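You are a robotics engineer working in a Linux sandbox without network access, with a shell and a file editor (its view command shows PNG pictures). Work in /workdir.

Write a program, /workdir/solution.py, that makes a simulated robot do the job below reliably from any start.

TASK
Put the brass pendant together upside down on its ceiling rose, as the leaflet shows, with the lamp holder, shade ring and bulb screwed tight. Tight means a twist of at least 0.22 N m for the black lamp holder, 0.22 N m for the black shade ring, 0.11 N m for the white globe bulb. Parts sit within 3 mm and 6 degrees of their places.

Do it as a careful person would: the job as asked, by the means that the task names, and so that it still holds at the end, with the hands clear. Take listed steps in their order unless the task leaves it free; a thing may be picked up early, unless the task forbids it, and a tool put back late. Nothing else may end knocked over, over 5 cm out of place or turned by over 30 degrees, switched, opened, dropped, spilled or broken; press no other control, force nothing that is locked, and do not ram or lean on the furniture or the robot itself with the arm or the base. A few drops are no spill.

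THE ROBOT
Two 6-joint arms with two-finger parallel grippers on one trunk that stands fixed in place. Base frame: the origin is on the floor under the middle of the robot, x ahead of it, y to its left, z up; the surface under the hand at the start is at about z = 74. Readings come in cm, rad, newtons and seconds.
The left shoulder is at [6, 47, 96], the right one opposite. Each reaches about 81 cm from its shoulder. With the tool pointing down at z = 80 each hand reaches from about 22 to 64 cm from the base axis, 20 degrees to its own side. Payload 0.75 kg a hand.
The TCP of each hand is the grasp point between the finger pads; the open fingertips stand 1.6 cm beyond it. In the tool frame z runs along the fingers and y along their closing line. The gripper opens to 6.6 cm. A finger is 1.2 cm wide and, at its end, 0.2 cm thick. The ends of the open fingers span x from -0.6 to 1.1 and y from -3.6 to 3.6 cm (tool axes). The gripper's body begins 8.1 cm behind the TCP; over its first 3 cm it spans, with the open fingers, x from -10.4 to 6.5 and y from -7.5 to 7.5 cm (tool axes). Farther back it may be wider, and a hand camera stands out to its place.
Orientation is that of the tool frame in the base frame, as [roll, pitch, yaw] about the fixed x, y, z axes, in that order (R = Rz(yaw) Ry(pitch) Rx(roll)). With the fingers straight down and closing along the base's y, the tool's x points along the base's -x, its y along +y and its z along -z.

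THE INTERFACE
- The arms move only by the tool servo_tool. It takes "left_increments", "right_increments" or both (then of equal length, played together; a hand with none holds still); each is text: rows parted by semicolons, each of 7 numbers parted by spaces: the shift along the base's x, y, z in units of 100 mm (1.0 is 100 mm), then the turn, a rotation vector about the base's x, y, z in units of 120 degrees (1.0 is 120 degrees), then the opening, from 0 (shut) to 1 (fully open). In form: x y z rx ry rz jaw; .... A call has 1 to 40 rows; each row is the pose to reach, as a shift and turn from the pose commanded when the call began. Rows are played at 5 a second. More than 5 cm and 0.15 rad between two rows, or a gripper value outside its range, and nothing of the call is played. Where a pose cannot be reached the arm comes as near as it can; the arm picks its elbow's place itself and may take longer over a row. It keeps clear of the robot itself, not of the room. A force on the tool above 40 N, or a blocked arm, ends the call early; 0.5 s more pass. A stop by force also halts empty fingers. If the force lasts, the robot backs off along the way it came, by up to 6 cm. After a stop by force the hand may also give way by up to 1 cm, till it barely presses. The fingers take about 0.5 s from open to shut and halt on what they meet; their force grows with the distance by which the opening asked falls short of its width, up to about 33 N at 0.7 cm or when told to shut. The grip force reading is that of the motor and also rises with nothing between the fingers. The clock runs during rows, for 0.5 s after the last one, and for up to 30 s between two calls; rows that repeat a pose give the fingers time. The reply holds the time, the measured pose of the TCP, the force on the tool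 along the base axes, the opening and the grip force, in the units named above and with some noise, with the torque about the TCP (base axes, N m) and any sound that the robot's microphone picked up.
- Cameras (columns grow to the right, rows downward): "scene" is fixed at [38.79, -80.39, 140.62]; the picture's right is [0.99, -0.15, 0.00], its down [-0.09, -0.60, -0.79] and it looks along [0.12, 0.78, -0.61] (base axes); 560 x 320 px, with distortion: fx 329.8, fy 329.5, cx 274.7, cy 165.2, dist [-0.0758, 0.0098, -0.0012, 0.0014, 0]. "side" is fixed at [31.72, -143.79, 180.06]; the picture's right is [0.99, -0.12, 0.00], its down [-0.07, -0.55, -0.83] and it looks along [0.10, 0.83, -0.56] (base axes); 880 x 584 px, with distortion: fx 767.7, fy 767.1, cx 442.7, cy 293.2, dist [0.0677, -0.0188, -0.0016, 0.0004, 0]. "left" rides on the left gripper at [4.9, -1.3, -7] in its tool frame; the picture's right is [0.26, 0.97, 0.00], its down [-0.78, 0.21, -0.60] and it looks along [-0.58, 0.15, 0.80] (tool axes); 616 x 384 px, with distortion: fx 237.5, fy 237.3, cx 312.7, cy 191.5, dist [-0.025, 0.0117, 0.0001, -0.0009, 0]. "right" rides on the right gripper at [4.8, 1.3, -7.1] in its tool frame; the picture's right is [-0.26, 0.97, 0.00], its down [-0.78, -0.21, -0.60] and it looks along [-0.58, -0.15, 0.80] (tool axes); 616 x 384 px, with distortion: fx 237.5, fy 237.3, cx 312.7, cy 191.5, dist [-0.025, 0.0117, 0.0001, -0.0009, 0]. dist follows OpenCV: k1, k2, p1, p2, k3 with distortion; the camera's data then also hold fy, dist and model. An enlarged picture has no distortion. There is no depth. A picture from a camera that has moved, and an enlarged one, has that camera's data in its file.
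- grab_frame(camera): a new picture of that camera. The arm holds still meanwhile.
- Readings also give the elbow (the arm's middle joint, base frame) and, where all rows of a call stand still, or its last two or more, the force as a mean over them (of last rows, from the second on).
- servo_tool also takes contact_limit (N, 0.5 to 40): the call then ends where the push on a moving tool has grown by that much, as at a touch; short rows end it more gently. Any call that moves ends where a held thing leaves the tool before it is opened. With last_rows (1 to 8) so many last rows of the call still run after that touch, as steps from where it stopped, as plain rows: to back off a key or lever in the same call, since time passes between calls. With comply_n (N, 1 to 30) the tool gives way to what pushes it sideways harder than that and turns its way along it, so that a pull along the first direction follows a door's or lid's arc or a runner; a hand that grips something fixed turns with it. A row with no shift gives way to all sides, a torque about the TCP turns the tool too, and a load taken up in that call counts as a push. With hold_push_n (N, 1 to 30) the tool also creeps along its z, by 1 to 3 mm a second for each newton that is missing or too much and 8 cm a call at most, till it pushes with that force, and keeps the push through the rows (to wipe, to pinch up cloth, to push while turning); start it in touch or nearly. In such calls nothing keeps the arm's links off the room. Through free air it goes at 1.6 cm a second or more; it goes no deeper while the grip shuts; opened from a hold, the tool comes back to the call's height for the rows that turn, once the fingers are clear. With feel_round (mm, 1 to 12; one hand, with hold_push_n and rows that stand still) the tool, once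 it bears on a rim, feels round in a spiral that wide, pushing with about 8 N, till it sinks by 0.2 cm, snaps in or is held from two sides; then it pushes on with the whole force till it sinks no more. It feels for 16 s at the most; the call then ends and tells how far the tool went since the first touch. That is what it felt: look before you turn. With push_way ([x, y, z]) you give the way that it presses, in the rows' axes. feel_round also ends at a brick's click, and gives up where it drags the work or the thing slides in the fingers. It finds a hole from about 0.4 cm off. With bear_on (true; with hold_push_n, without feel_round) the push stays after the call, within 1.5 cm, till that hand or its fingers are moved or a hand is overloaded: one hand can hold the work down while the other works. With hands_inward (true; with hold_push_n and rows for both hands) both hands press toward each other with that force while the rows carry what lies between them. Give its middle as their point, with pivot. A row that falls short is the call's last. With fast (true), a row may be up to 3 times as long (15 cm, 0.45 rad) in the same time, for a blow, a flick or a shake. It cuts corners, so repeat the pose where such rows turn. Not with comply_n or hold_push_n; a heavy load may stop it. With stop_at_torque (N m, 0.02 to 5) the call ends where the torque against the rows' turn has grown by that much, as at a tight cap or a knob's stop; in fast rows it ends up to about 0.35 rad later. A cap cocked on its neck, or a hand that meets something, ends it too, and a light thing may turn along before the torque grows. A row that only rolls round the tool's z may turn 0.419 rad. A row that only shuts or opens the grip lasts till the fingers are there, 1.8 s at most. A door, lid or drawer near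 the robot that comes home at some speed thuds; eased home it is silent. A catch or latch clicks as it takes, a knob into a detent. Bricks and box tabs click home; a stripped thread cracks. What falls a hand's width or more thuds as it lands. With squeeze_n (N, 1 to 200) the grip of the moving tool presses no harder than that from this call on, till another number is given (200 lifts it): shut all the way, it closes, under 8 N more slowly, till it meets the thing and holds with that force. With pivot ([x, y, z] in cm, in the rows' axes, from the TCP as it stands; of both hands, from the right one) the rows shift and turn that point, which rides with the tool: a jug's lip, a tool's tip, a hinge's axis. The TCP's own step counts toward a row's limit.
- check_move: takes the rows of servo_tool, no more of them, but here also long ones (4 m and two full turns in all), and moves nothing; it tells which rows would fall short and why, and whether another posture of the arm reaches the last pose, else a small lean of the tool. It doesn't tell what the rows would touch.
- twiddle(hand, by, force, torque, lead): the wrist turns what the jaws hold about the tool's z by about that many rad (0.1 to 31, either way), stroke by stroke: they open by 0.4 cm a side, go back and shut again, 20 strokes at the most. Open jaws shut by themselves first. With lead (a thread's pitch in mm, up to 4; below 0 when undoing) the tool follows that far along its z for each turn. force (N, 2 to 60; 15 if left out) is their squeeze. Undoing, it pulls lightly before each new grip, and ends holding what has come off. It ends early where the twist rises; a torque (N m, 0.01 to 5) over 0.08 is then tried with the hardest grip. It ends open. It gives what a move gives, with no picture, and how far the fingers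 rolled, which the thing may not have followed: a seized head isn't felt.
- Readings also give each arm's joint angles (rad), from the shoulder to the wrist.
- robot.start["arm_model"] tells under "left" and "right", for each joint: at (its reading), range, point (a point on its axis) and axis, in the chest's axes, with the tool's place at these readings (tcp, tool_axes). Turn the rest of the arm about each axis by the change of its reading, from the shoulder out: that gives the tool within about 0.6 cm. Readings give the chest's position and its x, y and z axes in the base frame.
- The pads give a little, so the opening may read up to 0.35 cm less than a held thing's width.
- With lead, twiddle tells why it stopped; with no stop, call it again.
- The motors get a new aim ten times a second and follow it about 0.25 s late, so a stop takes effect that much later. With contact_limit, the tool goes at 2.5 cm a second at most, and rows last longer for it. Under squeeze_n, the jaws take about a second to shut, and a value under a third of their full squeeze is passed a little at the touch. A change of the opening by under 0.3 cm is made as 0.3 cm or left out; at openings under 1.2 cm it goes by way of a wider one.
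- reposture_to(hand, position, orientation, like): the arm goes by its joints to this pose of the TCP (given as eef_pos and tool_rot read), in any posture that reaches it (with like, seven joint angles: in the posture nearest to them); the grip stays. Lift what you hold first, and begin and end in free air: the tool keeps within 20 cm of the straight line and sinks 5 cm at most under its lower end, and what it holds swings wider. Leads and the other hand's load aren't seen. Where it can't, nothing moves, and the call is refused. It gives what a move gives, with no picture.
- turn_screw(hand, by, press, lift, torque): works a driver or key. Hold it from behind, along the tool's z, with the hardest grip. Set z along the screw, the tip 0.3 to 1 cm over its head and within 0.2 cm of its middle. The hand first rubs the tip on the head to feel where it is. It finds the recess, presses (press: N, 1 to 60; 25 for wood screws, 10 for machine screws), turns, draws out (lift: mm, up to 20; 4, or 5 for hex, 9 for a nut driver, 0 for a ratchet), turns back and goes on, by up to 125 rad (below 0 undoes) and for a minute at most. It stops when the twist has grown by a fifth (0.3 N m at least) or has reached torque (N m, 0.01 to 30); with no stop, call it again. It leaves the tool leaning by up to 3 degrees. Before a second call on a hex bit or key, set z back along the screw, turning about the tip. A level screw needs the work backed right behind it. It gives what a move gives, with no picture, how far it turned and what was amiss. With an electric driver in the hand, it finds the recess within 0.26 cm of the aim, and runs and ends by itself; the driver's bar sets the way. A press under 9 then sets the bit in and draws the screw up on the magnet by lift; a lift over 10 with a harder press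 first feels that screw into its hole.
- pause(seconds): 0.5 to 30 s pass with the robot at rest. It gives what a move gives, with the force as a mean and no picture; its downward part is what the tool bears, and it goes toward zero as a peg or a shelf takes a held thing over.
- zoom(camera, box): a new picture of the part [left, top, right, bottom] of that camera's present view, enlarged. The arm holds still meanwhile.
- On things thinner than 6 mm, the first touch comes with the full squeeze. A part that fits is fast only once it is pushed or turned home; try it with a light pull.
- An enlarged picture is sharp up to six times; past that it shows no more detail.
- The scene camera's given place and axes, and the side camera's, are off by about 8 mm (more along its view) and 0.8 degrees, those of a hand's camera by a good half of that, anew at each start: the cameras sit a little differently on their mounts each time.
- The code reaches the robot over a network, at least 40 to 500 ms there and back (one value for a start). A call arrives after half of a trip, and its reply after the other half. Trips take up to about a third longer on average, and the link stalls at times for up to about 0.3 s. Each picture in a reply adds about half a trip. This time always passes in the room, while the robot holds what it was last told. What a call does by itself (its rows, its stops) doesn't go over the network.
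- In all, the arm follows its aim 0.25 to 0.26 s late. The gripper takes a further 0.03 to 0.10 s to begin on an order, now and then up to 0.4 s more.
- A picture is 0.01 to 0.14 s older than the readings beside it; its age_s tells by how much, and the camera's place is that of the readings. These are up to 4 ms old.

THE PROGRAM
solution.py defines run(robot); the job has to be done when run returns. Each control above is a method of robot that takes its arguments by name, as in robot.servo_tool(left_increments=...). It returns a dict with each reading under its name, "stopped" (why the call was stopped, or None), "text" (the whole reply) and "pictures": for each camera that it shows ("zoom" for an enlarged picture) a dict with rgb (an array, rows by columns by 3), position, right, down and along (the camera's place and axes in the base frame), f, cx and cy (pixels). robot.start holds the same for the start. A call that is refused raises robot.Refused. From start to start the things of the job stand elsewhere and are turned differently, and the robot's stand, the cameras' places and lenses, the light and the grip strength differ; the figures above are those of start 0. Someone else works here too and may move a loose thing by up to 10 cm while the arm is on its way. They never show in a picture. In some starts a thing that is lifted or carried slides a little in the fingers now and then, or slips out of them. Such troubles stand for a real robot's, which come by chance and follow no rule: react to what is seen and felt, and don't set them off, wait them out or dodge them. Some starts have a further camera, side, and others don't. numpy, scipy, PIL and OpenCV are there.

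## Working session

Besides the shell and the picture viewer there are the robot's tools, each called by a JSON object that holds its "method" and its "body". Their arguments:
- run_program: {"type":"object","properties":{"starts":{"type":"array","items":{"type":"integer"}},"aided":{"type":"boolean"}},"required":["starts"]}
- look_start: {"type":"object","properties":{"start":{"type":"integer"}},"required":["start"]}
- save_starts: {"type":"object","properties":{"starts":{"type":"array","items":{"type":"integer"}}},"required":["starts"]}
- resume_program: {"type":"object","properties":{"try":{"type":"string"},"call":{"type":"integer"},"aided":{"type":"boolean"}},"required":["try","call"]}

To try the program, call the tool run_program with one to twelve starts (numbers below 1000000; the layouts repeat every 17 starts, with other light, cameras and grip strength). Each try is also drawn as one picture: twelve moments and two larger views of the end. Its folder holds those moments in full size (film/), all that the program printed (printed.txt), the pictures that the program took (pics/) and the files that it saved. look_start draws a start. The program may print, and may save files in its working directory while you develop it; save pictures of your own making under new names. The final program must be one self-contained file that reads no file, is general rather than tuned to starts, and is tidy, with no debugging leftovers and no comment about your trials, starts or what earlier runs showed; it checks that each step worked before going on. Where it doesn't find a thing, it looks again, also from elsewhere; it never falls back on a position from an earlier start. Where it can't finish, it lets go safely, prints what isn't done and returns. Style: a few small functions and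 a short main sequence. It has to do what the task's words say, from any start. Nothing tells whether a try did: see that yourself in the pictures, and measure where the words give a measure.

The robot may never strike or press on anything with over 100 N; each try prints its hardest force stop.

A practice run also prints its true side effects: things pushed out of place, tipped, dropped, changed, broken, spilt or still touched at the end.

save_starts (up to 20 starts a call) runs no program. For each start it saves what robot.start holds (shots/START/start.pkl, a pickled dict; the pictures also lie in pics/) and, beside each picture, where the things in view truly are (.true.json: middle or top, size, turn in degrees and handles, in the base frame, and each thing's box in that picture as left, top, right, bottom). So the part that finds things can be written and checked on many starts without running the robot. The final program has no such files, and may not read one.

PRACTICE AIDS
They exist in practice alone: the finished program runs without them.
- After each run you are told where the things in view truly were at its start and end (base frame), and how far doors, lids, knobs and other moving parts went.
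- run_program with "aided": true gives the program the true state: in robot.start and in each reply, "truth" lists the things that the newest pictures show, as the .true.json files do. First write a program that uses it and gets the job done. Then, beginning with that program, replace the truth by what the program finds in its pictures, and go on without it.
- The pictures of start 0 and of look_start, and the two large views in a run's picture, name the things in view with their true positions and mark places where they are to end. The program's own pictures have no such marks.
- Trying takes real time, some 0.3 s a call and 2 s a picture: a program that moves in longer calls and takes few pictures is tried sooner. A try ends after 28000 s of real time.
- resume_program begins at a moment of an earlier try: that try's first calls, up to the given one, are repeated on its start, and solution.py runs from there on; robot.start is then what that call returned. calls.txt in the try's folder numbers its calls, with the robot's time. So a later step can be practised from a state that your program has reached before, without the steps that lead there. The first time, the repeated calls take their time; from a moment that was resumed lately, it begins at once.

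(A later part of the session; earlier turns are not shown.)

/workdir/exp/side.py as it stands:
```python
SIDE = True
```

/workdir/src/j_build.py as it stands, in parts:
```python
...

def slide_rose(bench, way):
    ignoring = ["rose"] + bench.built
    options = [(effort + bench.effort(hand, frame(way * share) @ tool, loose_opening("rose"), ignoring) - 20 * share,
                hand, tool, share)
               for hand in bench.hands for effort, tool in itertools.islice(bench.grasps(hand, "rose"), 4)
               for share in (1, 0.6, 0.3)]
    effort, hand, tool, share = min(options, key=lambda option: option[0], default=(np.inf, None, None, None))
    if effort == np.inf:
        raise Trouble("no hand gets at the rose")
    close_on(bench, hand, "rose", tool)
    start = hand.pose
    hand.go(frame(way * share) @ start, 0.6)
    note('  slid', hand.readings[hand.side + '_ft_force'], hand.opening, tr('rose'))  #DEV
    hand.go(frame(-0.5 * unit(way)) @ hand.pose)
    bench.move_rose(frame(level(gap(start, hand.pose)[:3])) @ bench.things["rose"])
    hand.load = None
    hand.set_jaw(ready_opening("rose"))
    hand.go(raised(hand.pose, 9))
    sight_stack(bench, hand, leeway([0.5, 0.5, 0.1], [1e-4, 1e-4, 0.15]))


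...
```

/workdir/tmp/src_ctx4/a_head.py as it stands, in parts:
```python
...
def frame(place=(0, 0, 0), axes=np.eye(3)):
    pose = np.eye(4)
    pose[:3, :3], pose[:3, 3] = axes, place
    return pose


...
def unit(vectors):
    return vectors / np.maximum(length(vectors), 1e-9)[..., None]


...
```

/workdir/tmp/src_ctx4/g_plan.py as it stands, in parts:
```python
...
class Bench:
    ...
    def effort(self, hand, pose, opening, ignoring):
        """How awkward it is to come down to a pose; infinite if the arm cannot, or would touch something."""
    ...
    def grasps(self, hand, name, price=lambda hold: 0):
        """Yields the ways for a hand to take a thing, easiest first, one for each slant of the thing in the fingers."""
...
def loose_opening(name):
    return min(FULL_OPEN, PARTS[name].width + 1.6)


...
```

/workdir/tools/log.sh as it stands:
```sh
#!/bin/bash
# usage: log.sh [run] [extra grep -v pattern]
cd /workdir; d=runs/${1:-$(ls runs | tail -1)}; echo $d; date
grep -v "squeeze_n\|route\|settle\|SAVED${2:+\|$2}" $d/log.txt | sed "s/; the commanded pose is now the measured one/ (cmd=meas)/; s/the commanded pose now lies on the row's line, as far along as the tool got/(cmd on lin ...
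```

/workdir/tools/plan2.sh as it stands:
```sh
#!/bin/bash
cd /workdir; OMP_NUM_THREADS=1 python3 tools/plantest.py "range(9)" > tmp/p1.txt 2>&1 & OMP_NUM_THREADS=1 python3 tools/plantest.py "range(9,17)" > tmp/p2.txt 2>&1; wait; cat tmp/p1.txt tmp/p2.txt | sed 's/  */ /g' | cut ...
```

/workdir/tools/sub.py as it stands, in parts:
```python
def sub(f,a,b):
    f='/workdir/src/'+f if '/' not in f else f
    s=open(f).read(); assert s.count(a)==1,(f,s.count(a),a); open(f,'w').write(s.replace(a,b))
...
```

{"method": "run_program", "body": {"starts": [34,45], "aided": true}}

```text
start 34: the program ran to its end; ended at 560 s after 284 calls; force stops 0; side effects: none; picture: runs/020_start34/film.png
truly, at the start (base frame, cm): pendant ceiling rose middle [49.1, -4.7, 80.0], turned -102.0 degrees; small brass collar middle [43.0, 29.5, 74.8], turned -169.0 degrees; walnut sleeve middle [53.5, 38.1, 76.0], turned 104.0 degrees; wide brass boss middle [30.4, 1.9, 74.8], turned -114.0 degrees; brass dome shade middle [54.3, -35.0, 76.1], turned -168.0 degrees; red heat washer middle [33.2, -22.5, 74.4], turned -59.0 degrees; black lamp holder middle [45.4, 12.5, 76.3], turned -36.0 degrees; black shade ring middle [35.1, -31.6, 74.6], turned -104.0 degrees; white globe bulb middle [36.1, 19.0, 76.0], turned 86.0 degrees; bulb block middle [52.0, 26.0, 75.0], turned -90.0 degrees
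truly, at the end (base frame, cm): pendant ceiling rose middle [45.7, -8.2, 80.0], turned -103.0 degrees; small brass collar middle [43.0, 29.5, 74.8], turned -169.0 degrees; walnut sleeve middle [53.5, 38.1, 76.0], turned 104.0 degrees; wide brass boss middle [30.4, 1.9, 74.8], turned -114.0 degrees; brass dome shade middle [54.3, -35.0, 76.1], turned -168.0 degrees; red heat washer middle [38.8, -40.3, 74.4], turned -90.0 degrees; black lamp holder middle [45.4, 12.5, 76.3], turned -36.0 degrees; black shade ring middle [35.1, -31.6, 74.6], turned -104.0 degrees; white globe bulb middle [36.1, 19.0, 76.0], turned 86.0 degrees; bulb block middle [52.0, 26.0, 75.0], turned -90.0 degrees
Setback: the washer has been moved
Setback: the rose slipped out of the fingers
Setback: the rose slipped out of the fingers
Setback: the rose slipped out of the fingers
Not done: the collar is not on, the sleeve is not on, the boss is not on, the holder is not on, the shade is not on, the washer is not on, the ring is not on, the bulb is not on, the holder is not tight, the ring is not tight, the bulb is not tight

start 45: the program ran to its end; ended at 1230 s after 715 calls; force stops 0; side effects: none; picture: runs/020_start45/film.png
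truly, at the start (base frame, cm): pendant ceiling rose middle [43.5, 0.7, 80.0], turned -87.0 degrees; small brass collar middle [59.2, 10.9, 74.8], turned -119.0 degrees; walnut sleeve middle [65.3, 31.5, 76.0], turned 139.0 degrees; wide brass boss middle [26.9, 27.3, 74.8], turned 102.0 degrees; brass dome shade middle [49.3, -39.1, 76.1], turned 23.0 degrees; red heat washer middle [47.7, -15.4, 74.4], turned -65.0 degrees; black lamp holder middle [50.7, 16.5, 76.3], turned -133.0 degrees; black shade ring middle [33.7, -22.7, 74.6], turned -117.0 degrees; white globe bulb middle [60.5, 23.7, 76.0], turned 51.0 degrees; bulb block middle [47.0, 31.0, 75.0], turned -90.0 degrees
truly, at the end (base frame, cm): pendant ceiling rose middle [34.7, -3.2, 80.0], turned -88.0 degrees; small brass collar middle [34.6, -3.2, 78.6], turned -116.0 degrees; walnut sleeve middle [34.7, -3.2, 81.4], turned 94.0 degrees; wide brass boss middle [34.7, -3.2, 84.2], turned -90.0 degrees; brass dome shade middle [34.7, -3.1, 88.3], turned 19.0 degrees; red heat washer middle [34.8, -3.1, 86.9], turned 7.0 degrees; black lamp holder middle [34.7, -3.2, 87.3], turned -174.0 degrees; black shade ring middle [34.7, -3.2, 87.9], turned 163.0 degrees; white globe bulb middle [34.7, -3.2, 91.4], turned 123.0 degrees; bulb block middle [47.0, 31.0, 75.0], turned -90.0 degrees
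Setback: the rose slipped out of the fingers
Setback: the rose slipped out of the fingers
The pendant is built and screwed tight.
```

```bash
cd /workdir && W=260 tools/log.sh 020_start34 "vs truth\|lookout\|handy\|reposture\|calib" | tail -32; W=260 tools/log.sh 020_start45 "vs truth\|lookout\|handy\|reposture\|calib\|  > right {'stop_at" | head -150
```

```text
runs/020_start34
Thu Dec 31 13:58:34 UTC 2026
[53 98s] fingers left 0.835 [ 0.02 -0.02 -0.07]
[54 98s] fingers right 0.813 [-0.02 0.06 0.11]
[54 98s] track [ 42.4 -11.4 74.01] ['washer']
[54 98s] TAKE washer right [ 33.41 -22.14 75.72] z [ 0. 0. -1.] x [-0.73 -0.68 -0. ]
[57 132s] TROUBLE the washer has been moved
[106 219s] track [ 42.4 -11.4 73.99] ['washer']
[106 219s] TAKE washer right [ 34.11 -13.26 75.72] z [ 0. 0. -1.] x [-0.71 -0.71 -0. ]
[117 250s] lower [-0.16 -0.16 -0.09] [-0.54 0.04 0.12] 0
[121 254s] hold [ 0.51 -0.01 1.72] [0.12 0.74] 5.12
[125 261s] hold [ 0.52 -0. 1.72] [-0.62 0.17] 5.12
[132 269s] lower [ 0.03 -0.1 -0.03] [-0.16 0.05 -0.13] 0
[135 272s] track [ 42.4 -11.4 73.99] []
[135 272s] TAKE rose right [49.06 -4.56 80.23] z [ 0.23 0.29 -0.93] x [-0.58 -0.73 -0.37]
[146 287s] lower [ 0.04 -0.02 0.08] [ 0.1 -0.15 0.04] 0
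[148 292s] > right {} STOP:row 9 (right hand): the held thing left the tool (cmd=meas) [45.55, -7.22, 79.7] F [-3.4, -3.5, 0.7] M [0.11, -0.09, 0.0] open 0.0 19.2
[148 292s] TROUBLE the rose slipped out of the fingers
[198 376s] track [ 42.4 -11.4 74.01] []
[198 376s] TAKE rose right [47.74 -5.91 80.24] z [ 0.16 0.14 -0.98] x [-0.74 -0.64 -0.21]
[209 406s] lower [0.15 0.09 0.11] [ 0.43 -0.46 -0.23] 0
[211 410s] > right {} STOP:row 7 (right hand): the held thing left the tool (cmd=meas) [44.81, -8.1, 79.64] F [-5.7, -6.3, -0.2] M [0.05, -0.08, 0.02] open 0.0 19.7
[211 410s] TROUBLE the rose slipped out of the fingers
[265 512s] track [ 42.4 -11.4 74.01] []
[265 512s] TAKE rose right [47.06 -6.57 80.25] z [ 0.13 0.16 -0.98] x [-0.61 -0.77 -0.21]
[276 544s] lower [-0.16 -0.12 -0.23] [-0.41 0.38 -0.21] 1
[278 548s] > right {} STOP:row 9 (right hand): the held thing left the tool (cmd=meas) [43.76, -9.54, 79.63] F [-1.0, -0.4, 0.3] M [0.01, 0.03, -0.03] open 0.0 20.1
[278 548s] TROUBLE the rose slipped out of the fingers
runs/020_start45
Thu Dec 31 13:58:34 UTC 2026
[53 99s] fingers left 0.853 [-0.02 0.03 -0.05]
[54 99s] fingers right 0.764 [-0.04 0. 0.05]
[54 99s] track [31.6 -3. 74. ] []
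[54 99s] TAKE rose left [43.58 0.58 80.24] z [ 0.14 -0.15 -0.98] x [-0.67 0.72 -0.21]
[65 145s] lower [ 0.17 -0.19 0.39] [-0.5 -0.29 -0.01] 0
[68 152s] > left {} STOP:row 1 (left hand): the held thing left the tool (cmd=meas) [31.09, -3.28, 79.6] F [0.8, -0.4, 1.3] M [0.0, 0.0, -0.01] open 0.0 18.8
[68 152s] TROUBLE the rose slipped out of the fingers
[121 250s] track [31.6 -3. 74. ] []
[121 250s] TAKE rose right [37.13 -1.62 80.24] z [ 0.12 0.17 -0.98] x [-0.58 -0.79 -0.21]
[132 282s] lower [0.06 0.15 0.1 ] [ 0.23 -0.2 0.08] 0
[134 286s] slid [7.8, 3.6, 1.0] 0.0 rose [34.6, -3.0, 80.0] yaw -86.0 tilt 0
[135 287s] > right {} STOP:row 1 (right hand): the held thing left the tool (cmd=meas) [33.54, -3.82, 79.44] F [1.6, 2.8, -0.1] M [-0.15, 0.05, 0.0] open 0.0 19.7
[135 287s] TROUBLE the rose slipped out of the fingers
[186 376s] FETCH collar 2.554
[186 376s] TAKE collar left [59.11 11.02 75.92] z [ 0.15 -0.34 -0.93] x [-0.38 0.84 -0.37]
[197 410s] lower [ 0.12 0.06 -0.07] [0.03 0.09 0.25] 1
[201 415s] hold [0.5 0.03 1.84] [-21.02 -0.11] 3.91
[201 415s] MOUNT collar
[205 422s] hold [0.59 0.01 1.92] [-21.16 -0. ] 3.91
[215 432s] lower [-0.07 0.26 -1.03] [ 0.56 0.06 -0.49] 2
[215 432s] depth [ 0.07 -0.28 0.28] [-1.0, 0.4, 0.5] collar [34.7, -3.3, 87.2] yaw -114.0 tilt 0 | rose [34.6, -3.0, 80.0] yaw -86.0 tilt 0
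[216 438s] depth [-0.12 -0.17 -0.14] [-3.2, 5.3, -2.1] collar [34.5, -3.2, 86.8] yaw -115.0 tilt 0 | rose [34.6, -3.0, 80.0] yaw -86.0 tilt 0
[217 448s] > left {'hold_push_n': 5, 'feel_round': 4, } ['the left tool went since the first touch: [-0.01, 0.11, -7.38]'] [34.3, -3.45, 80.65] F [-1.7, 4.2, 1.8] M [-0.17, -0.15, -0.04] open 3.91 25.0
[217 448s] depth [ 0.03 -0.12 -7.51] [-1.7, 4.2, 1.8] collar [34.6, -3.1, 79.5] yaw -114.0 tilt 2 | rose [34.7, -3.1, 80.0] yaw -86.0 tilt 0
[218 451s] down [ 0.02 -0.13 0.06] [0.9, -0.7, 1.5] collar [34.6, -3.1, 78.8] yaw -114.0 tilt 1 | rose [34.7, -3.1, 80.0] yaw -86.0 tilt 0
[223 455s] seated collar 0.695 0.962 [ 0.02 -0.07 -0.05] 0.02
[223 455s] FETCH sleeve 1.719
[223 455s] TAKE sleeve left [65.37 31.42 77.32] z [ 0.2 -0.07 -0.98] x [-0.92 0.33 -0.21]
[234 472s] lower [ 0.19 0.09 -0.04] [-0.09 -0.39 0.08] 0
[238 476s] hold [0.56 0.01 3.29] [-11.96 0.53] 2.78
[238 476s] MOUNT sleeve
[243 486s] hold [ 0.59 -0.02 3.27] [-10.87 0.27] 2.78
[256 499s] lower [-0.03 0.11 -0.16] [ 0.18 -0.03 0.14] 1
[256 499s] depth [ 0.02 -0.13 -0.59] [0.5, -2.1, 1.8] sleeve [34.7, -3.2, 87.6] yaw 97.0 tilt 1 | rose [34.7, -3.1, 80.0] yaw -86.0 tilt 0
[257 505s] down [-0.05 0.05 -0.02] [-0.4, -0.2, 3.1] sleeve [34.6, -3.1, 81.6] yaw 96.0 tilt 0 | rose [34.7, -3.1, 80.0] yaw -86.0 tilt 0
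[262 509s] seated sleeve 0.83 0.395 [ 0.02 -0. -0.12] 0.155
[262 509s] FETCH boss 1.705
[262 509s] TAKE boss left [27.27 26.97 75.97] z [-0.17 0.11 -0.98] x [-0.82 0.53 0.21]
[273 525s] lower [ 0.16 -0.06 0.03] [-0.56 -0.19 -0.18] 0
[276 528s] hold [-0.21 0.01 1.93] [13.81 0.07] 5.22
[276 528s] MOUNT boss
[281 539s] hold [-0.21 0.08 1.91] [12.63 -0.42] 5.22
[295 553s] lower [ 0.08 -0.02 -0.14] [-0.09 -0.11 -0.16] 0
[295 553s] depth [-0.09 0.02 -0.61] [-0.8, 2.1, 1.0] boss [34.6, -3.1, 86.4] yaw -88.0 tilt 1 | rose [34.7, -3.1, 80.0] yaw -86.0 tilt 0
[296 557s] down [ 0.01 -0. -0.08] [-2.1, 3.0, 0.6] boss [34.7, -3.1, 84.4] yaw -87.0 tilt 1 | rose [34.7, -3.1, 80.0] yaw -86.0 tilt 0
[301 561s] seated boss 0.735 0.983 [-0.01 -0.03 -0.14] 0.222
[301 561s] FETCH holder 1.432
[301 561s] TAKE holder left [50.76 16.36 77.83] z [ 0.16 -0.14 -0.98] x [-0.74 0.64 -0.21]
[313 580s] lower [ 0.33 -0.1 0.22] [-0.48 -0.56 0.24] 0
[317 584s] hold [ 0.44 -0.05 3.52] [-11.3 0.15] 3.82
[317 584s] MOUNT holder
[321 591s] hold [ 0.43 -0.02 3.5 ] [-11.1 0.13] 3.82
[335 606s] lower [-0.02 0.11 -0.24] [ 0.11 0.04 -0.04] 1
[335 606s] depth [ 0.02 -0.12 -0.51] [-1.1, 0.0, 4.1] holder [34.7, -3.2, 87.9] yaw -158.0 tilt 0 | rose [34.7, -3.1, 80.0] yaw -86.0 tilt 0
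[335 606s] down [ 0.02 -0.11 0.09] [-1.1, 0.0, 4.1] holder [34.7, -3.2, 87.9] yaw -158.0 tilt 0 | rose [34.7, -3.1, 80.0] yaw -86.0 tilt 0
[340 610s] seated holder 0.8 0.815 [ 0.03 -0.04 -0.07] 0.376
[346 624s] seated holder 0.778 0.898 [-0.06 0.07 -0.08] 0.445
[351 630s] lower [ 0.1 0. -0.6] [ 0.08 -0.17 0.13] 2
[360 641s] regrip [-0.09 -0.05 0.11] [-0.04 -0.31]
[362 654s] > right {'stop_at_torque': 0.1} [34.87, -2.94, 89.39] F [-0.5, -2.3, 2.1] M [0.01, -0.13, 0.07] open 3.86 7.2
[362 654s] stroke 4.99 0.07 holder [34.7, -3.1, 87.6] yaw -82.0 tilt 0 | rose [34.7, -3.1, 80.0] yaw -86.0 tilt 0
[365 660s] regrip [-0.11 -0.05 -0.09] [-0.35 -0.43]
[367 669s] > right {'stop_at_torque': 0.1} [34.84, -2.92, 89.11] F [2.3, 3.8, 0.4] M [-0.13, 0.24, 0.06] open 3.82 7.1
[367 669s] stroke 9.984 0.06 holder [34.7, -3.2, 87.5] yaw -7.0 tilt 0 | rose [34.7, -3.2, 80.0] yaw -86.0 tilt 0
[370 675s] regrip [ 0.02 0.06 -0.17] [ 0.27 -0.05]
[372 685s] > right {'stop_at_torque': 0.1} [34.8, -2.86, 88.96] F [2.2, 3.0, 0.1] M [-0.05, 0.28, 0.01] open 3.86 7.2
[372 685s] stroke 14.982 0.01 holder [34.6, -3.2, 87.5] yaw 68.0 tilt 0 | rose [34.6, -3.2, 80.0] yaw -86.0 tilt 0
[375 691s] regrip [ 0.04 0.09 -0.06] [0.25 0.2 ]
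[377 702s] > right {'stop_at_torque': 0.1} [34.77, -2.76, 88.94] F [-0.7, -0.5, -0.1] M [0.04, -0.14, 0.03] open 3.82 7.2
[377 702s] stroke 19.967 0.03 holder [34.6, -3.1, 87.4] yaw 143.0 tilt 0 | rose [34.6, -3.1, 80.0] yaw -87.0 tilt 0
[380 708s] regrip [-0.06 0.01 0.08] [-0.03 -0.13]
[382 719s] > right {'stop_at_torque': 0.1} [34.81, -2.86, 89.08] F [0.2, -1.3, -0.3] M [0.0, -0.18, 0.09] open 3.86 7.0
[382 719s] stroke 24.945 0.09 holder [34.6, -3.1, 87.3] yaw -141.0 tilt 0 | rose [34.6, -3.1, 80.0] yaw -87.0 tilt 0
[385 725s] regrip [-0.04 -0.01 0.11] [-0.17 0.05]
[387 729s] > right {'stop_at_torque': 0.1} STOP:row 3 (right hand): the torque grew by the amount asked (cmd=meas) [34.87, -2.9, 89.01] F [-0.7, 0.1, 0.7] M [-0.09, 0.0, -0.21] open 3.84 8.2
[387 729s] stroke 25.283 -0.21 holder [34.6, -3.1, 87.3] yaw -163.0 tilt 0 | rose [34.6, -3.1, 80.0] yaw -87.0 tilt 0
[394 741s] seated holder 0.809 0.889 [-0.03 -0.03 -0.06] 0.481
[399 746s] lower [ 0.03 0.03 -0.02] [-0.17 -0.04 0.04] 0
[407 756s] regrip [-0.03 -0.04 0.1 ] [ 0.04 -0.31]
[412 762s] tight [0.36, 0.41, 0.48] [ 0.03 -0.07 0.08] [-0.9, -4.0, 18.2] holder [34.6, -3.1, 87.3] yaw -166.0 tilt 0 | holder [34.6, -3.1, 87.3] yaw -166.0 tilt 0 | rose [34.6, -3.1, 80.0] yaw -87.0 tilt 0
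[418 769s] seated holder 0.791 0.917 [ 0.01 0.01 -0.1 ] 0.497
[418 769s] FETCH shade 1.191
[418 769s] TAKE shade right [ 53.23 -46.44 78.02] z [-0.14 0.29 -0.95] x [-0.9 -0.44 -0. ]
[429 785s] lower [ 0.17 -0.08 -0.08] [-0.32 -0.65 0.02] 1
[433 789s] hold [-0.24 6.71 6.49] [-0.74 18.47] 0.35
[433 789s] MOUNT shade
[438 798s] hold [-0.21 6.71 6.45] [-1.18 18.72] 0.35
[451 812s] lower [ 0.02 -0.02 0.11] [ 0.04 0.12 -0.16] 0
[452 812s] hold [-0.21 6.73 6.44] [-0.65 18.54] 0.35
[452 812s] depth [-0.03 0.02 -0.86] [1.8, 0.2, 1.5] shade [34.6, -3.2, 90.8] yaw 26.0 tilt 1 | rose [34.6, -3.1, 80.0] yaw -87.0 tilt 0
[453 816s] down [-0.07 0.06 -0.13] [-0.7, -0.7, 2.8] shade [34.6, -3.2, 88.4] yaw 26.0 tilt 2 | rose [34.6, -3.1, 80.0] yaw -87.0 tilt 0
[458 820s] seated shade 0.78 1.0 [-0.05 0.04 -0.07] 0.144
[458 820s] FETCH washer 0.94
[458 820s] TAKE washer right [ 47.34 -15.37 75.72] z [ 0. -0. -1.] x [-0.94 0.34 -0. ]
[469 835s] lower [-0.13 -0.02 -0.05] [ 0.23 -0.06 0.13] 1
[473 840s] hold [0.36 0.05 1.61] [-0.34 -0.16] 5.11
[473 840s] MOUNT washer
[477 848s] hold [0.36 0.05 1.72] [-0.9 -0.49] 5.11
[491 862s] lower [0.02 0.05 0.22] [ 0.37 -0.22 -0.01] 0
[491 862s] depth [-0.03 -0.06 -0.97] [-1.2, -1.4, 0.0] washer [34.6, -3.2, 89.0] yaw 14.0 tilt 1 | rose [34.6, -3.1, 80.0] yaw -87.0 tilt 0
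[492 866s] down [0.03 0.1 0.3 ] [2.2, 4.5, 1.8] washer [34.7, -3.0, 87.2] yaw 14.0 tilt 2 | rose [34.6, -3.1, 80.0] yaw -87.0 tilt 0
[497 870s] seated washer 0.76 1.0 [0.05 0.11 0.03] 0.484
[497 870s] FETCH ring 0.759
[497 870s] TAKE ring right [ 33.87 -22.58 75.8 ] z [ 0. 0. -1.] x [-0.77 -0.64 -0. ]
[508 886s] lower [0.25 0.19 0.12] [ 0.29 -0.44 -0.25] 0
[511 888s] hold [-0.06 0.06 1.73] [2.36 0.11] 5.22
[511 888s] MOUNT ring
[515 896s] hold [-0.07 0.02 1.73] [2.3 0.85] 5.22
[529 911s] lower [ 0.04 -0.06 -0.1 ] [-0.12 -0.17 -0.34] 0
[529 911s] depth [-0.05 0.07 -0.65] [-1.2, -2.1, 1.7] ring [34.6, -3.1, 89.4] yaw 172.0 tilt 2 | rose [34.6, -3.1, 80.0] yaw -87.0 tilt 0
[530 914s] down [-0.01 -0. -0.01] [0.8, 1.1, 8.0] ring [34.6, -3.1, 88.5] yaw 171.0 tilt 0 | rose [34.6, -3.1, 80.0] yaw -87.0 tilt 0
[535 918s] seated ring 0.753 1.0 [-0.05 -0.01 0.08] 0.26
[539 925s] seated ring 0.704 0.943 [-0.09 0.02 0.08] 0.254
[542 929s] lower [ 0.21 -0. 0.22] [ 0.4 0.04 -0.29] 1
[552 942s] regrip [-0.14 0.15 0.23] [-0.42 0.04]
[554 952s] > right {'stop_at_torque': 0.1} [34.83, -2.86, 89.77] F [-0.9, -2.3, -1.1] M [-0.15, -0.08, 0.04] open 5.36 6.4
[554 952s] stroke 4.983 0.04 ring [34.6, -3.1, 88.3] yaw -113.0 tilt 0 | rose [34.6, -3.1, 80.0] yaw -87.0 tilt 0
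[557 958s] regrip [0.06 0.13 0.18] [-0.13 0.08]
[559 968s] > right {'stop_at_torque': 0.1} [34.8, -2.81, 89.47] F [0.5, -0.6, -0.9] M [-0.04, 0.22, 0.03] open 5.17 7.6
[559 968s] stroke 9.978 0.03 ring [34.6, -3.1, 88.2] yaw -38.0 tilt 0 | rose [34.6, -3.1, 80.0] yaw -87.0 tilt 0
[562 974s] regrip [ 0.09 0.03 -0.02] [0.26 0.04]
[564 984s] > right {'stop_at_torque': 0.1} [34.81, -2.96, 89.23] F [-0.5, -0.9, -0.7] M [-0.01, 0.09, 0.03] open 5.36 6.5
[564 984s] stroke 14.97 0.03 ring [34.6, -3.1, 88.0] yaw 36.0 tilt 0 | rose [34.6, -3.1, 80.0] yaw -87.0 tilt 0
[567 990s] regrip [-0. 0.06 0.16] [-0.16 0.18]
[569 1000s] > right {'stop_at_torque': 0.1} STOP:row 18 (right hand): the torque grew by the amount asked (cmd=meas) [34.61, -2.76, 89.27] F [0.9, 2.8, 2.0] M [-0.02, 0.16, -0.27] open 5.2 7.5
[569 1000s] stroke 18.93 -0.27 ring [34.6, -3.1, 87.9] yaw 171.0 tilt 0 | rose [34.6, -3.1, 80.0] yaw -87.0 tilt 0
[576 1010s] seated ring 0.728 0.966 [0. 0.05 0.09] 0.434
[582 1016s] lower [ 0.02 -0.03 -0.05] [ 0.26 -0.07 0.04] 0
[585 1020s] regrip [0.12 0.14 0.11] [-0.05 0.27]
[591 1028s] tight [0.3, 0.32, 0.37, 0.36] [ 0.14 0.05 -0. ] [2.6, 2.1, 17.2] ring [34.6, -3.1, 87.9] yaw 165.0 tilt 0 | holder [34.6, -3.1, 87.3] yaw -172.0 tilt 0 | rose [34.6, -3.1, 80.0] yaw -87.0 tilt 0
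[597 1034s] seated ring 0.708 1.0 [-0.01 0.01 0.05] 0.294
[597 1034s] FETCH bulb 5.615
[597 1034s] TAKE bulb left [58.86 23.43 76.55] z [ 0.51 0.05 -0.86] x [0.85 0.09 0.52]
[610 1056s] lower [-0.03 0.14 -0.09] [ 0.17 0.12 -0.01] 0
[614 1061s] hold [ 3.83 -0. 3.8 ] [-48.38 1.03] 4.28
[614 1061s] MOUNT bulb
[619 1073s] hold [ 3.98 -0.1 3.93] [-48.81 1.76] 4.28
[632 1087s] lower [-0.05 -0.05 -0.04] [ 0.09 -0.21 -0.24] 0
[632 1087s] depth [ 0.03 0.04 -0.71] [-1.0, 3.7, 3.9] bulb [34.6, -3.1, 92.5] yaw 120.0 tilt 0 | rose [34.6, -3.1, 80.0] yaw -87.0 tilt 0
[632 1087s] down [ 0.05 0.05 -0.16] [-1.0, 3.7, 3.9] bulb [34.6, -3.1, 92.5] yaw 120.0 tilt 0 | rose [34.6, -3.1, 80.0] yaw -87.0 tilt 0
[637 1092s] seated bulb 0.785 0.977 [-0. 0.1 0.03] 0.124
[642 1104s] seated bulb 0.799 0.994 [-0.1 0.14 0.05] 0.464
[648 1110s] lower [-0.1 0.1 -0.09] [-0.11 -0.04 0.12] 0
[658 1123s] regrip [-0.06 -0.25 -0.16] [-0.15 -0.72]
[660 1133s] > right {'stop_at_torque': 0.1} [34.91, -3.06, 94.01] F [-1.4, -2.0, 0.6] M [0.2, 0.0, 0.02] open 4.32 5.0
[660 1133s] stroke 4.987 0.02 bulb [34.7, -3.2, 92.2] yaw -165.0 tilt 0 | rose [34.7, -3.2, 80.0] yaw -88.0 tilt 0
[666 1142s] regrip [-0.06 0.1 -0.4 ] [-0.11 0.14]
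[668 1150s] > right {'stop_at_torque': 0.1} [34.85, -2.95, 93.59] F [-0.6, -2.8, 0.3] M [0.05, -0.08, 0.06] open 4.37 3.5
```

```bash
cd /workdir && W=260 tools/log.sh 020_start45 "vs truth\|lookout\|handy\|reposture\|calib\|stop_at" | tail -12; ls runs/020_start34 runs/020_start34/film | head -60 | tr '\n' ' '; grep -n "^14[5-9]" runs/020_start34/calls.txt | cut -c1-600
```

```text
[660 1133s] stroke 4.987 0.02 bulb [34.7, -3.2, 92.2] yaw -165.0 tilt 0 | rose [34.7, -3.2, 80.0] yaw -88.0 tilt 0
[666 1142s] regrip [-0.06 0.1 -0.4 ] [-0.11 0.14]
[668 1150s] stroke 9.972 0.06 bulb [34.7, -3.2, 91.9] yaw -89.0 tilt 0 | rose [34.7, -3.2, 80.0] yaw -88.0 tilt 0
[671 1156s] regrip [0.05 0.04 0.11] [0.12 0.27]
[673 1165s] stroke 14.966 0.04 bulb [34.7, -3.2, 91.6] yaw -15.0 tilt 0 | rose [34.7, -3.2, 80.0] yaw -88.0 tilt 0
[681 1177s] regrip [-0.07 -0.16 0.07] [-0.23 -0.21]
[683 1186s] stroke 18.766 -0.15 bulb [34.7, -3.2, 91.4] yaw 127.0 tilt 0 | rose [34.7, -3.2, 80.0] yaw -88.0 tilt 0
[689 1195s] seated bulb 0.793 0.965 [ 0.03 -0.07 0.06] 0.213
[695 1201s] lower [-0.07 -0.04 -0.68] [-0.4 0.59 -0.23] 1
[702 1209s] regrip [ 0.02 -0.24 -0.2 ] [-0.09 -0.59]
[707 1217s] tight [0.18, 0.21, 0.22] [-0.07 -0.22 -0.24] [1.6, 4.5, 13.9] bulb [34.7, -3.2, 91.4] yaw 123.0 tilt 0 | holder [34.7, -3.2, 87.3] yaw -174.0 tilt 0 | rose [34.7, -3.2, 80.0] yaw -88.0 tilt 0
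[712 1222s] seated bulb 0.807 0.962 [-0.01 -0.05 0.09] 0.476
runs/020_start34: calls.txt dev.pkl film film.png fit_0053_x_0.jpg fit_0054_x_1.jpg fit_0110_washer_2.jpg fit_0121_washer_3.jpg fit_0125_washer_4.jpg fit_0135_washer_5.jpg fit_0139_rose_6.jpg fit_0202_rose_7.jpg fit_0269_rose_8.jpg log.txt pics printed.txt solution.py  runs/020_start34/film: 00_0s.png 01_28s.png 02_50s.png 03_79s.png 04_105s.png 05_157s.png 06_186s.png 07_252s.png 08_295s.png 09_371s.png 10_443s.png 11_560s.png 145:145 286.5 s servo_tool
146:146 287.4 s servo_tool
147:147 288.9 s servo_tool
148:148 291.6 s servo_tool
149:149 293.2 s servo_tool
```

View /workdir/runs/020_start45/film.png

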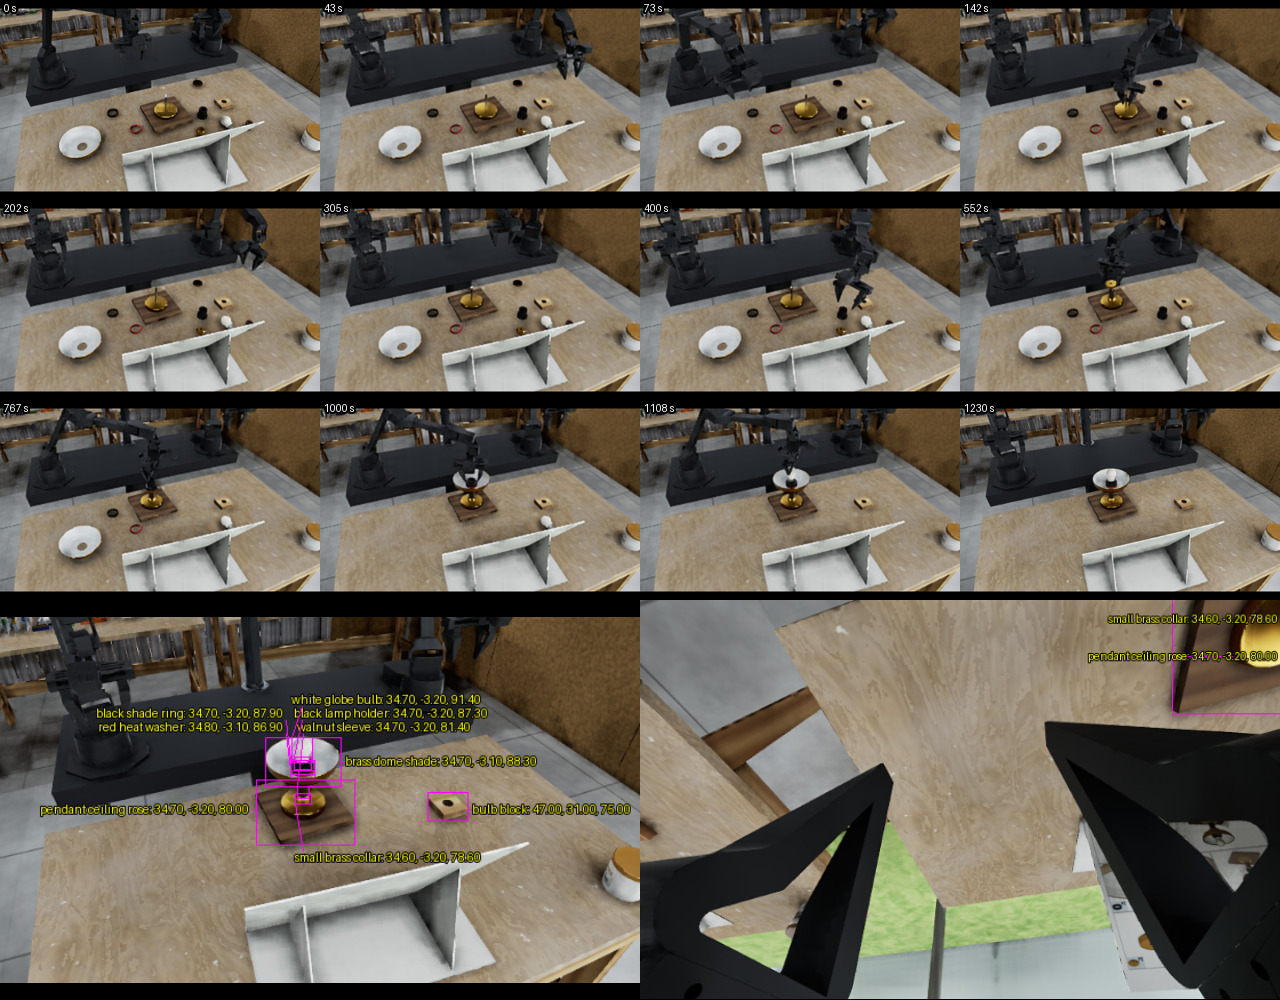

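```bash
cd /workdir && python3 - <<'E'
import sys; sys.path.insert(0,'tools')
from sub import *
sub('j_build.py','''def slide_rose(bench, way):
    ignoring = ["rose"] + bench.built
    options = [(effort + bench.effort(hand, frame(way * share) @ tool, loose_opening("rose"), ignoring) - 20 * share,
                hand, tool, share)
               for hand in bench.hands for effort, tool in itertools.islice(bench.grasps(hand, "rose"), 4)
''','''def slide_rose(bench, way):
    """Pushes the stem with the flat of a finger; drawn along the pads it would slip out."""
    def price(hold):
        squareness = abs(hold[1, :3] @ (unit(way) @ bench.things["rose"][:3, :3]))
        return 60 * (1 - squareness) if squareness > 0.9 else np.inf

    ignoring = ["rose"] + bench.built
    options = [(effort + bench.effort(hand, frame(way * share) @ tool, loose_opening("rose"), ignoring) - 20 * share,
                hand, tool, share)
               for hand in bench.hands for effort, tool in itertools.islice(bench.grasps(hand, "rose", price), 4)
''')
E
tools/build.sh exp/base.py exp/side.py && tools/plan2.sh
```

```text
1664 solution.py
0 track [ 42.4 -11.4 74. ] ['washer']
 wash:R0 rose:L40 coll:L40 slee:L40 boss:R0 hold:R40 shad:R0 wash:R0 ring:R0 bulb:L-31 11s
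1 coll:L40 slee:R22 boss:R22 hold:R40 shad:R0 wash:R0 ring:R0 bulb:L-17 bulb:R-31 9s
2 coll:R12 slee:L22 slee:R0 boss:L50 boss:R0 hold:R0 shad:R0 wash:R0 ring:R0 bulb:L0 bulb:R-31 8s
3 coll:L31 coll:R0 slee:R0 boss:R22 hold:R22 shad:R0 wash:R0 ring:R0 bulb:L-22 7s
4 coll:L31 coll:R0 slee:R12 boss:L0 boss:R0 hold:R22 shad:R0 wash:R0 ring:R0 bulb:L0 bulb:R-31 7s
5 track [ 41.2 -10.2 74. ] ['washer']
 wash:R0 rose:L31 coll:L31 slee:L31 boss:L-31 hold:L31 shad:R0 wash:R0 ring:R0 bulb:L-25 9s
6 rose:R-12 coll:L12 coll:R0 slee:R12 boss:R31 hold:L0 hold:R0 shad:R0 wash:R-12 ring:R0 bulb:L31 bulb:R-29 10s
7 track [ 42.4 -11.4 74. ] ['washer']
 wash:R0 rose:R12 coll:L0 coll:R0 slee:R31 boss:L40 hold:R40 shad:R0 wash:R0 ring:R0 bulb:L26 bulb:R-31 9s
8 rose:R12 coll:L31 slee:R31 boss:L31 hold:L31 shad:R0 wash:R12 ring:R0 bulb:L-33 6s
9 track [40. -9. 74.02] ['washer']
 wash:R0 rose:R12 coll:R12 slee:L31 boss:L31 hold:L31 shad:R0 wash:R0 ring:R0 bulb:L-16 7s
10 track [36.4 -6.6 74.01] ['sleeve']
 slee:R0 rose:L31 coll:L-22 slee:R0 boss:L22 hold:R22 shad:R0 wash:R0 ring:R0 bulb:L-22 11s
11 rose:L22 coll:L22 slee:L12 boss:L-12 hold:L12 shad:R0 wash:R0 ring:R0 bulb:L-31 7s
12 rose:R0 coll:L-22 slee:L-22 boss:L22 hold:L22 shad:R0 wash:R0 ring:R0 bulb:L-31 9s
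13 coll:R22 slee:L22 slee:R0 boss:R22 hold:R12 shad:R0 wash:R0 ring:R-12 bulb:L-16 6s
14 track [35.2 -5.4 74.02] ['sleeve']
 slee:L0 rose:L31 coll:L12 slee:L-22 boss:L22 hold:L-22 shad:R0 wash:R-12 ring:R0 bulb:L-25 9s
15 rose:R0 coll:L-22 slee:L22 boss:L-22 hold:L22 shad:R0 wash:R0 ring:R-12 bulb:R-25 7s
16 track [35.2 -5.4 74.01] ['boss', 'washer']
 boss:L0 track [35.2 -5.4 74.01] ['washer']
 wash:R0 rose:R31 coll:L22 slee:L-22 boss:R22 hold:L22 shad:R0 wash:R0 ring:R0 bulb:L-31 8s
```

{"method": "run_program", "body": {"starts": [34,41,50], "aided": true}}

```text
start 34: the program ran to its end; ended at 1036 s after 645 calls; force stops 0; side effects: none; picture: runs/021_start34/film.png
truly, at the start (base frame, cm): pendant ceiling rose middle [49.1, -4.7, 80.0], turned -102.0 degrees; small brass collar middle [43.0, 29.5, 74.8], turned -169.0 degrees; walnut sleeve middle [53.5, 38.1, 76.0], turned 104.0 degrees; wide brass boss middle [30.4, 1.9, 74.8], turned -114.0 degrees; brass dome shade middle [54.3, -35.0, 76.1], turned -168.0 degrees; red heat washer middle [33.2, -22.5, 74.4], turned -59.0 degrees; black lamp holder middle [45.4, 12.5, 76.3], turned -36.0 degrees; black shade ring middle [35.1, -31.6, 74.6], turned -104.0 degrees; white globe bulb middle [36.1, 19.0, 76.0], turned 86.0 degrees; bulb block middle [52.0, 26.0, 75.0], turned -90.0 degrees
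truly, at the end (base frame, cm): pendant ceiling rose middle [43.1, -12.5, 80.0], turned -96.0 degrees; small brass collar middle [43.1, -12.5, 78.6], turned 119.0 degrees; walnut sleeve middle [43.1, -12.5, 81.4], turned -55.0 degrees; wide brass boss middle [43.0, -12.5, 84.2], turned -148.0 degrees; brass dome shade middle [43.2, -12.5, 88.3], turned 175.0 degrees; red heat washer middle [43.0, -12.4, 86.9], turned -75.0 degrees; black lamp holder middle [43.1, -12.5, 87.3], turned -43.0 degrees; black shade ring middle [43.1, -12.5, 87.9], turned -30.0 degrees; white globe bulb middle [43.1, -12.5, 91.4], turned -170.0 degrees; bulb block middle [52.0, 26.0, 75.0], turned -90.0 degrees
The pendant is built and screwed tight.

start 41: the program ran to its end; ended at 980 s after 700 calls; force stops 0; side effects: none; picture: runs/021_start41/film.png
truly, at the start (base frame, cm): pendant ceiling rose middle [51.5, -7.4, 80.0], turned -95.0 degrees; small brass collar middle [43.8, 23.6, 74.8], turned 153.0 degrees; walnut sleeve middle [48.7, 7.5, 76.0], turned 58.0 degrees; wide brass boss middle [60.1, 8.9, 74.8], turned 90.0 degrees; brass dome shade middle [54.0, -34.0, 76.1], turned -62.0 degrees; red heat washer middle [32.1, -15.2, 74.4], turned -114.0 degrees; black lamp holder middle [38.3, 15.2, 76.3], turned -134.0 degrees; black shade ring middle [34.3, -32.5, 74.6], turned -136.0 degrees; white globe bulb middle [65.2, 18.2, 76.0], turned -130.0 degrees; bulb block middle [52.0, 26.0, 75.0], turned -90.0 degrees
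truly, at the end (base frame, cm): pendant ceiling rose middle [43.1, -12.1, 80.0], turned -106.0 degrees; small brass collar middle [43.0, -12.1, 78.6], turned 152.0 degrees; walnut sleeve middle [43.0, -12.1, 81.4], turned 55.0 degrees; wide brass boss middle [43.1, -12.0, 84.2], turned 58.0 degrees; brass dome shade middle [43.0, -12.2, 88.3], turned -36.0 degrees; red heat washer middle [43.1, -12.2, 86.9], turned -118.0 degrees; black lamp holder middle [43.1, -12.1, 87.3], turned 124.0 degrees; black shade ring middle [43.1, -12.1, 87.9], turned -170.0 degrees; white globe bulb middle [43.1, -12.1, 91.4], turned -42.0 degrees; bulb block middle [52.0, 26.0, 75.0], turned -90.0 degrees
The pendant is built and screwed tight.

start 50: the program ran to its end; ended at 1130 s after 792 calls; force stops 0; side effects: none; picture: runs/021_start50/film.png
truly, at the start (base frame, cm): pendant ceiling rose middle [51.8, -3.3, 80.0], turned -87.0 degrees; small brass collar middle [44.9, 13.9, 74.8], turned -7.0 degrees; walnut sleeve middle [43.7, 33.2, 76.0], turned 24.0 degrees; wide brass boss middle [35.3, 8.3, 74.8], turned 144.0 degrees; brass dome shade middle [54.6, -23.4, 76.1], turned -90.0 degrees; red heat washer middle [32.1, -11.3, 74.4], turned -128.0 degrees; black lamp holder middle [52.1, 13.4, 76.3], turned -17.0 degrees; black shade ring middle [32.8, -28.6, 74.6], turned -64.0 degrees; white globe bulb middle [63.6, 23.2, 76.0], turned 42.0 degrees; bulb block middle [52.0, 26.0, 75.0], turned -90.0 degrees
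truly, at the end (base frame, cm): pendant ceiling rose middle [36.5, -7.4, 80.0], turned -97.0 degrees; small brass collar middle [36.5, -7.4, 78.6], turned -21.0 degrees; walnut sleeve middle [36.5, -7.3, 81.4], turned 13.0 degrees; wide brass boss middle [36.4, -7.4, 84.2], turned 116.0 degrees; brass dome shade middle [36.4, -7.2, 88.3], turned -68.0 degrees; red heat washer middle [36.4, -7.3, 86.9], turned -143.0 degrees; black lamp holder middle [36.5, -7.4, 87.3], turned -52.0 degrees; black shade ring middle [36.5, -7.4, 87.9], turned -71.0 degrees; white globe bulb middle [36.5, -7.4, 91.4], turned 133.0 degrees; bulb block middle [52.0, 26.0, 75.0], turned -90.0 degrees
Setback: the rose slipped out of the fingers
The pendant is built and screwed tight.
```

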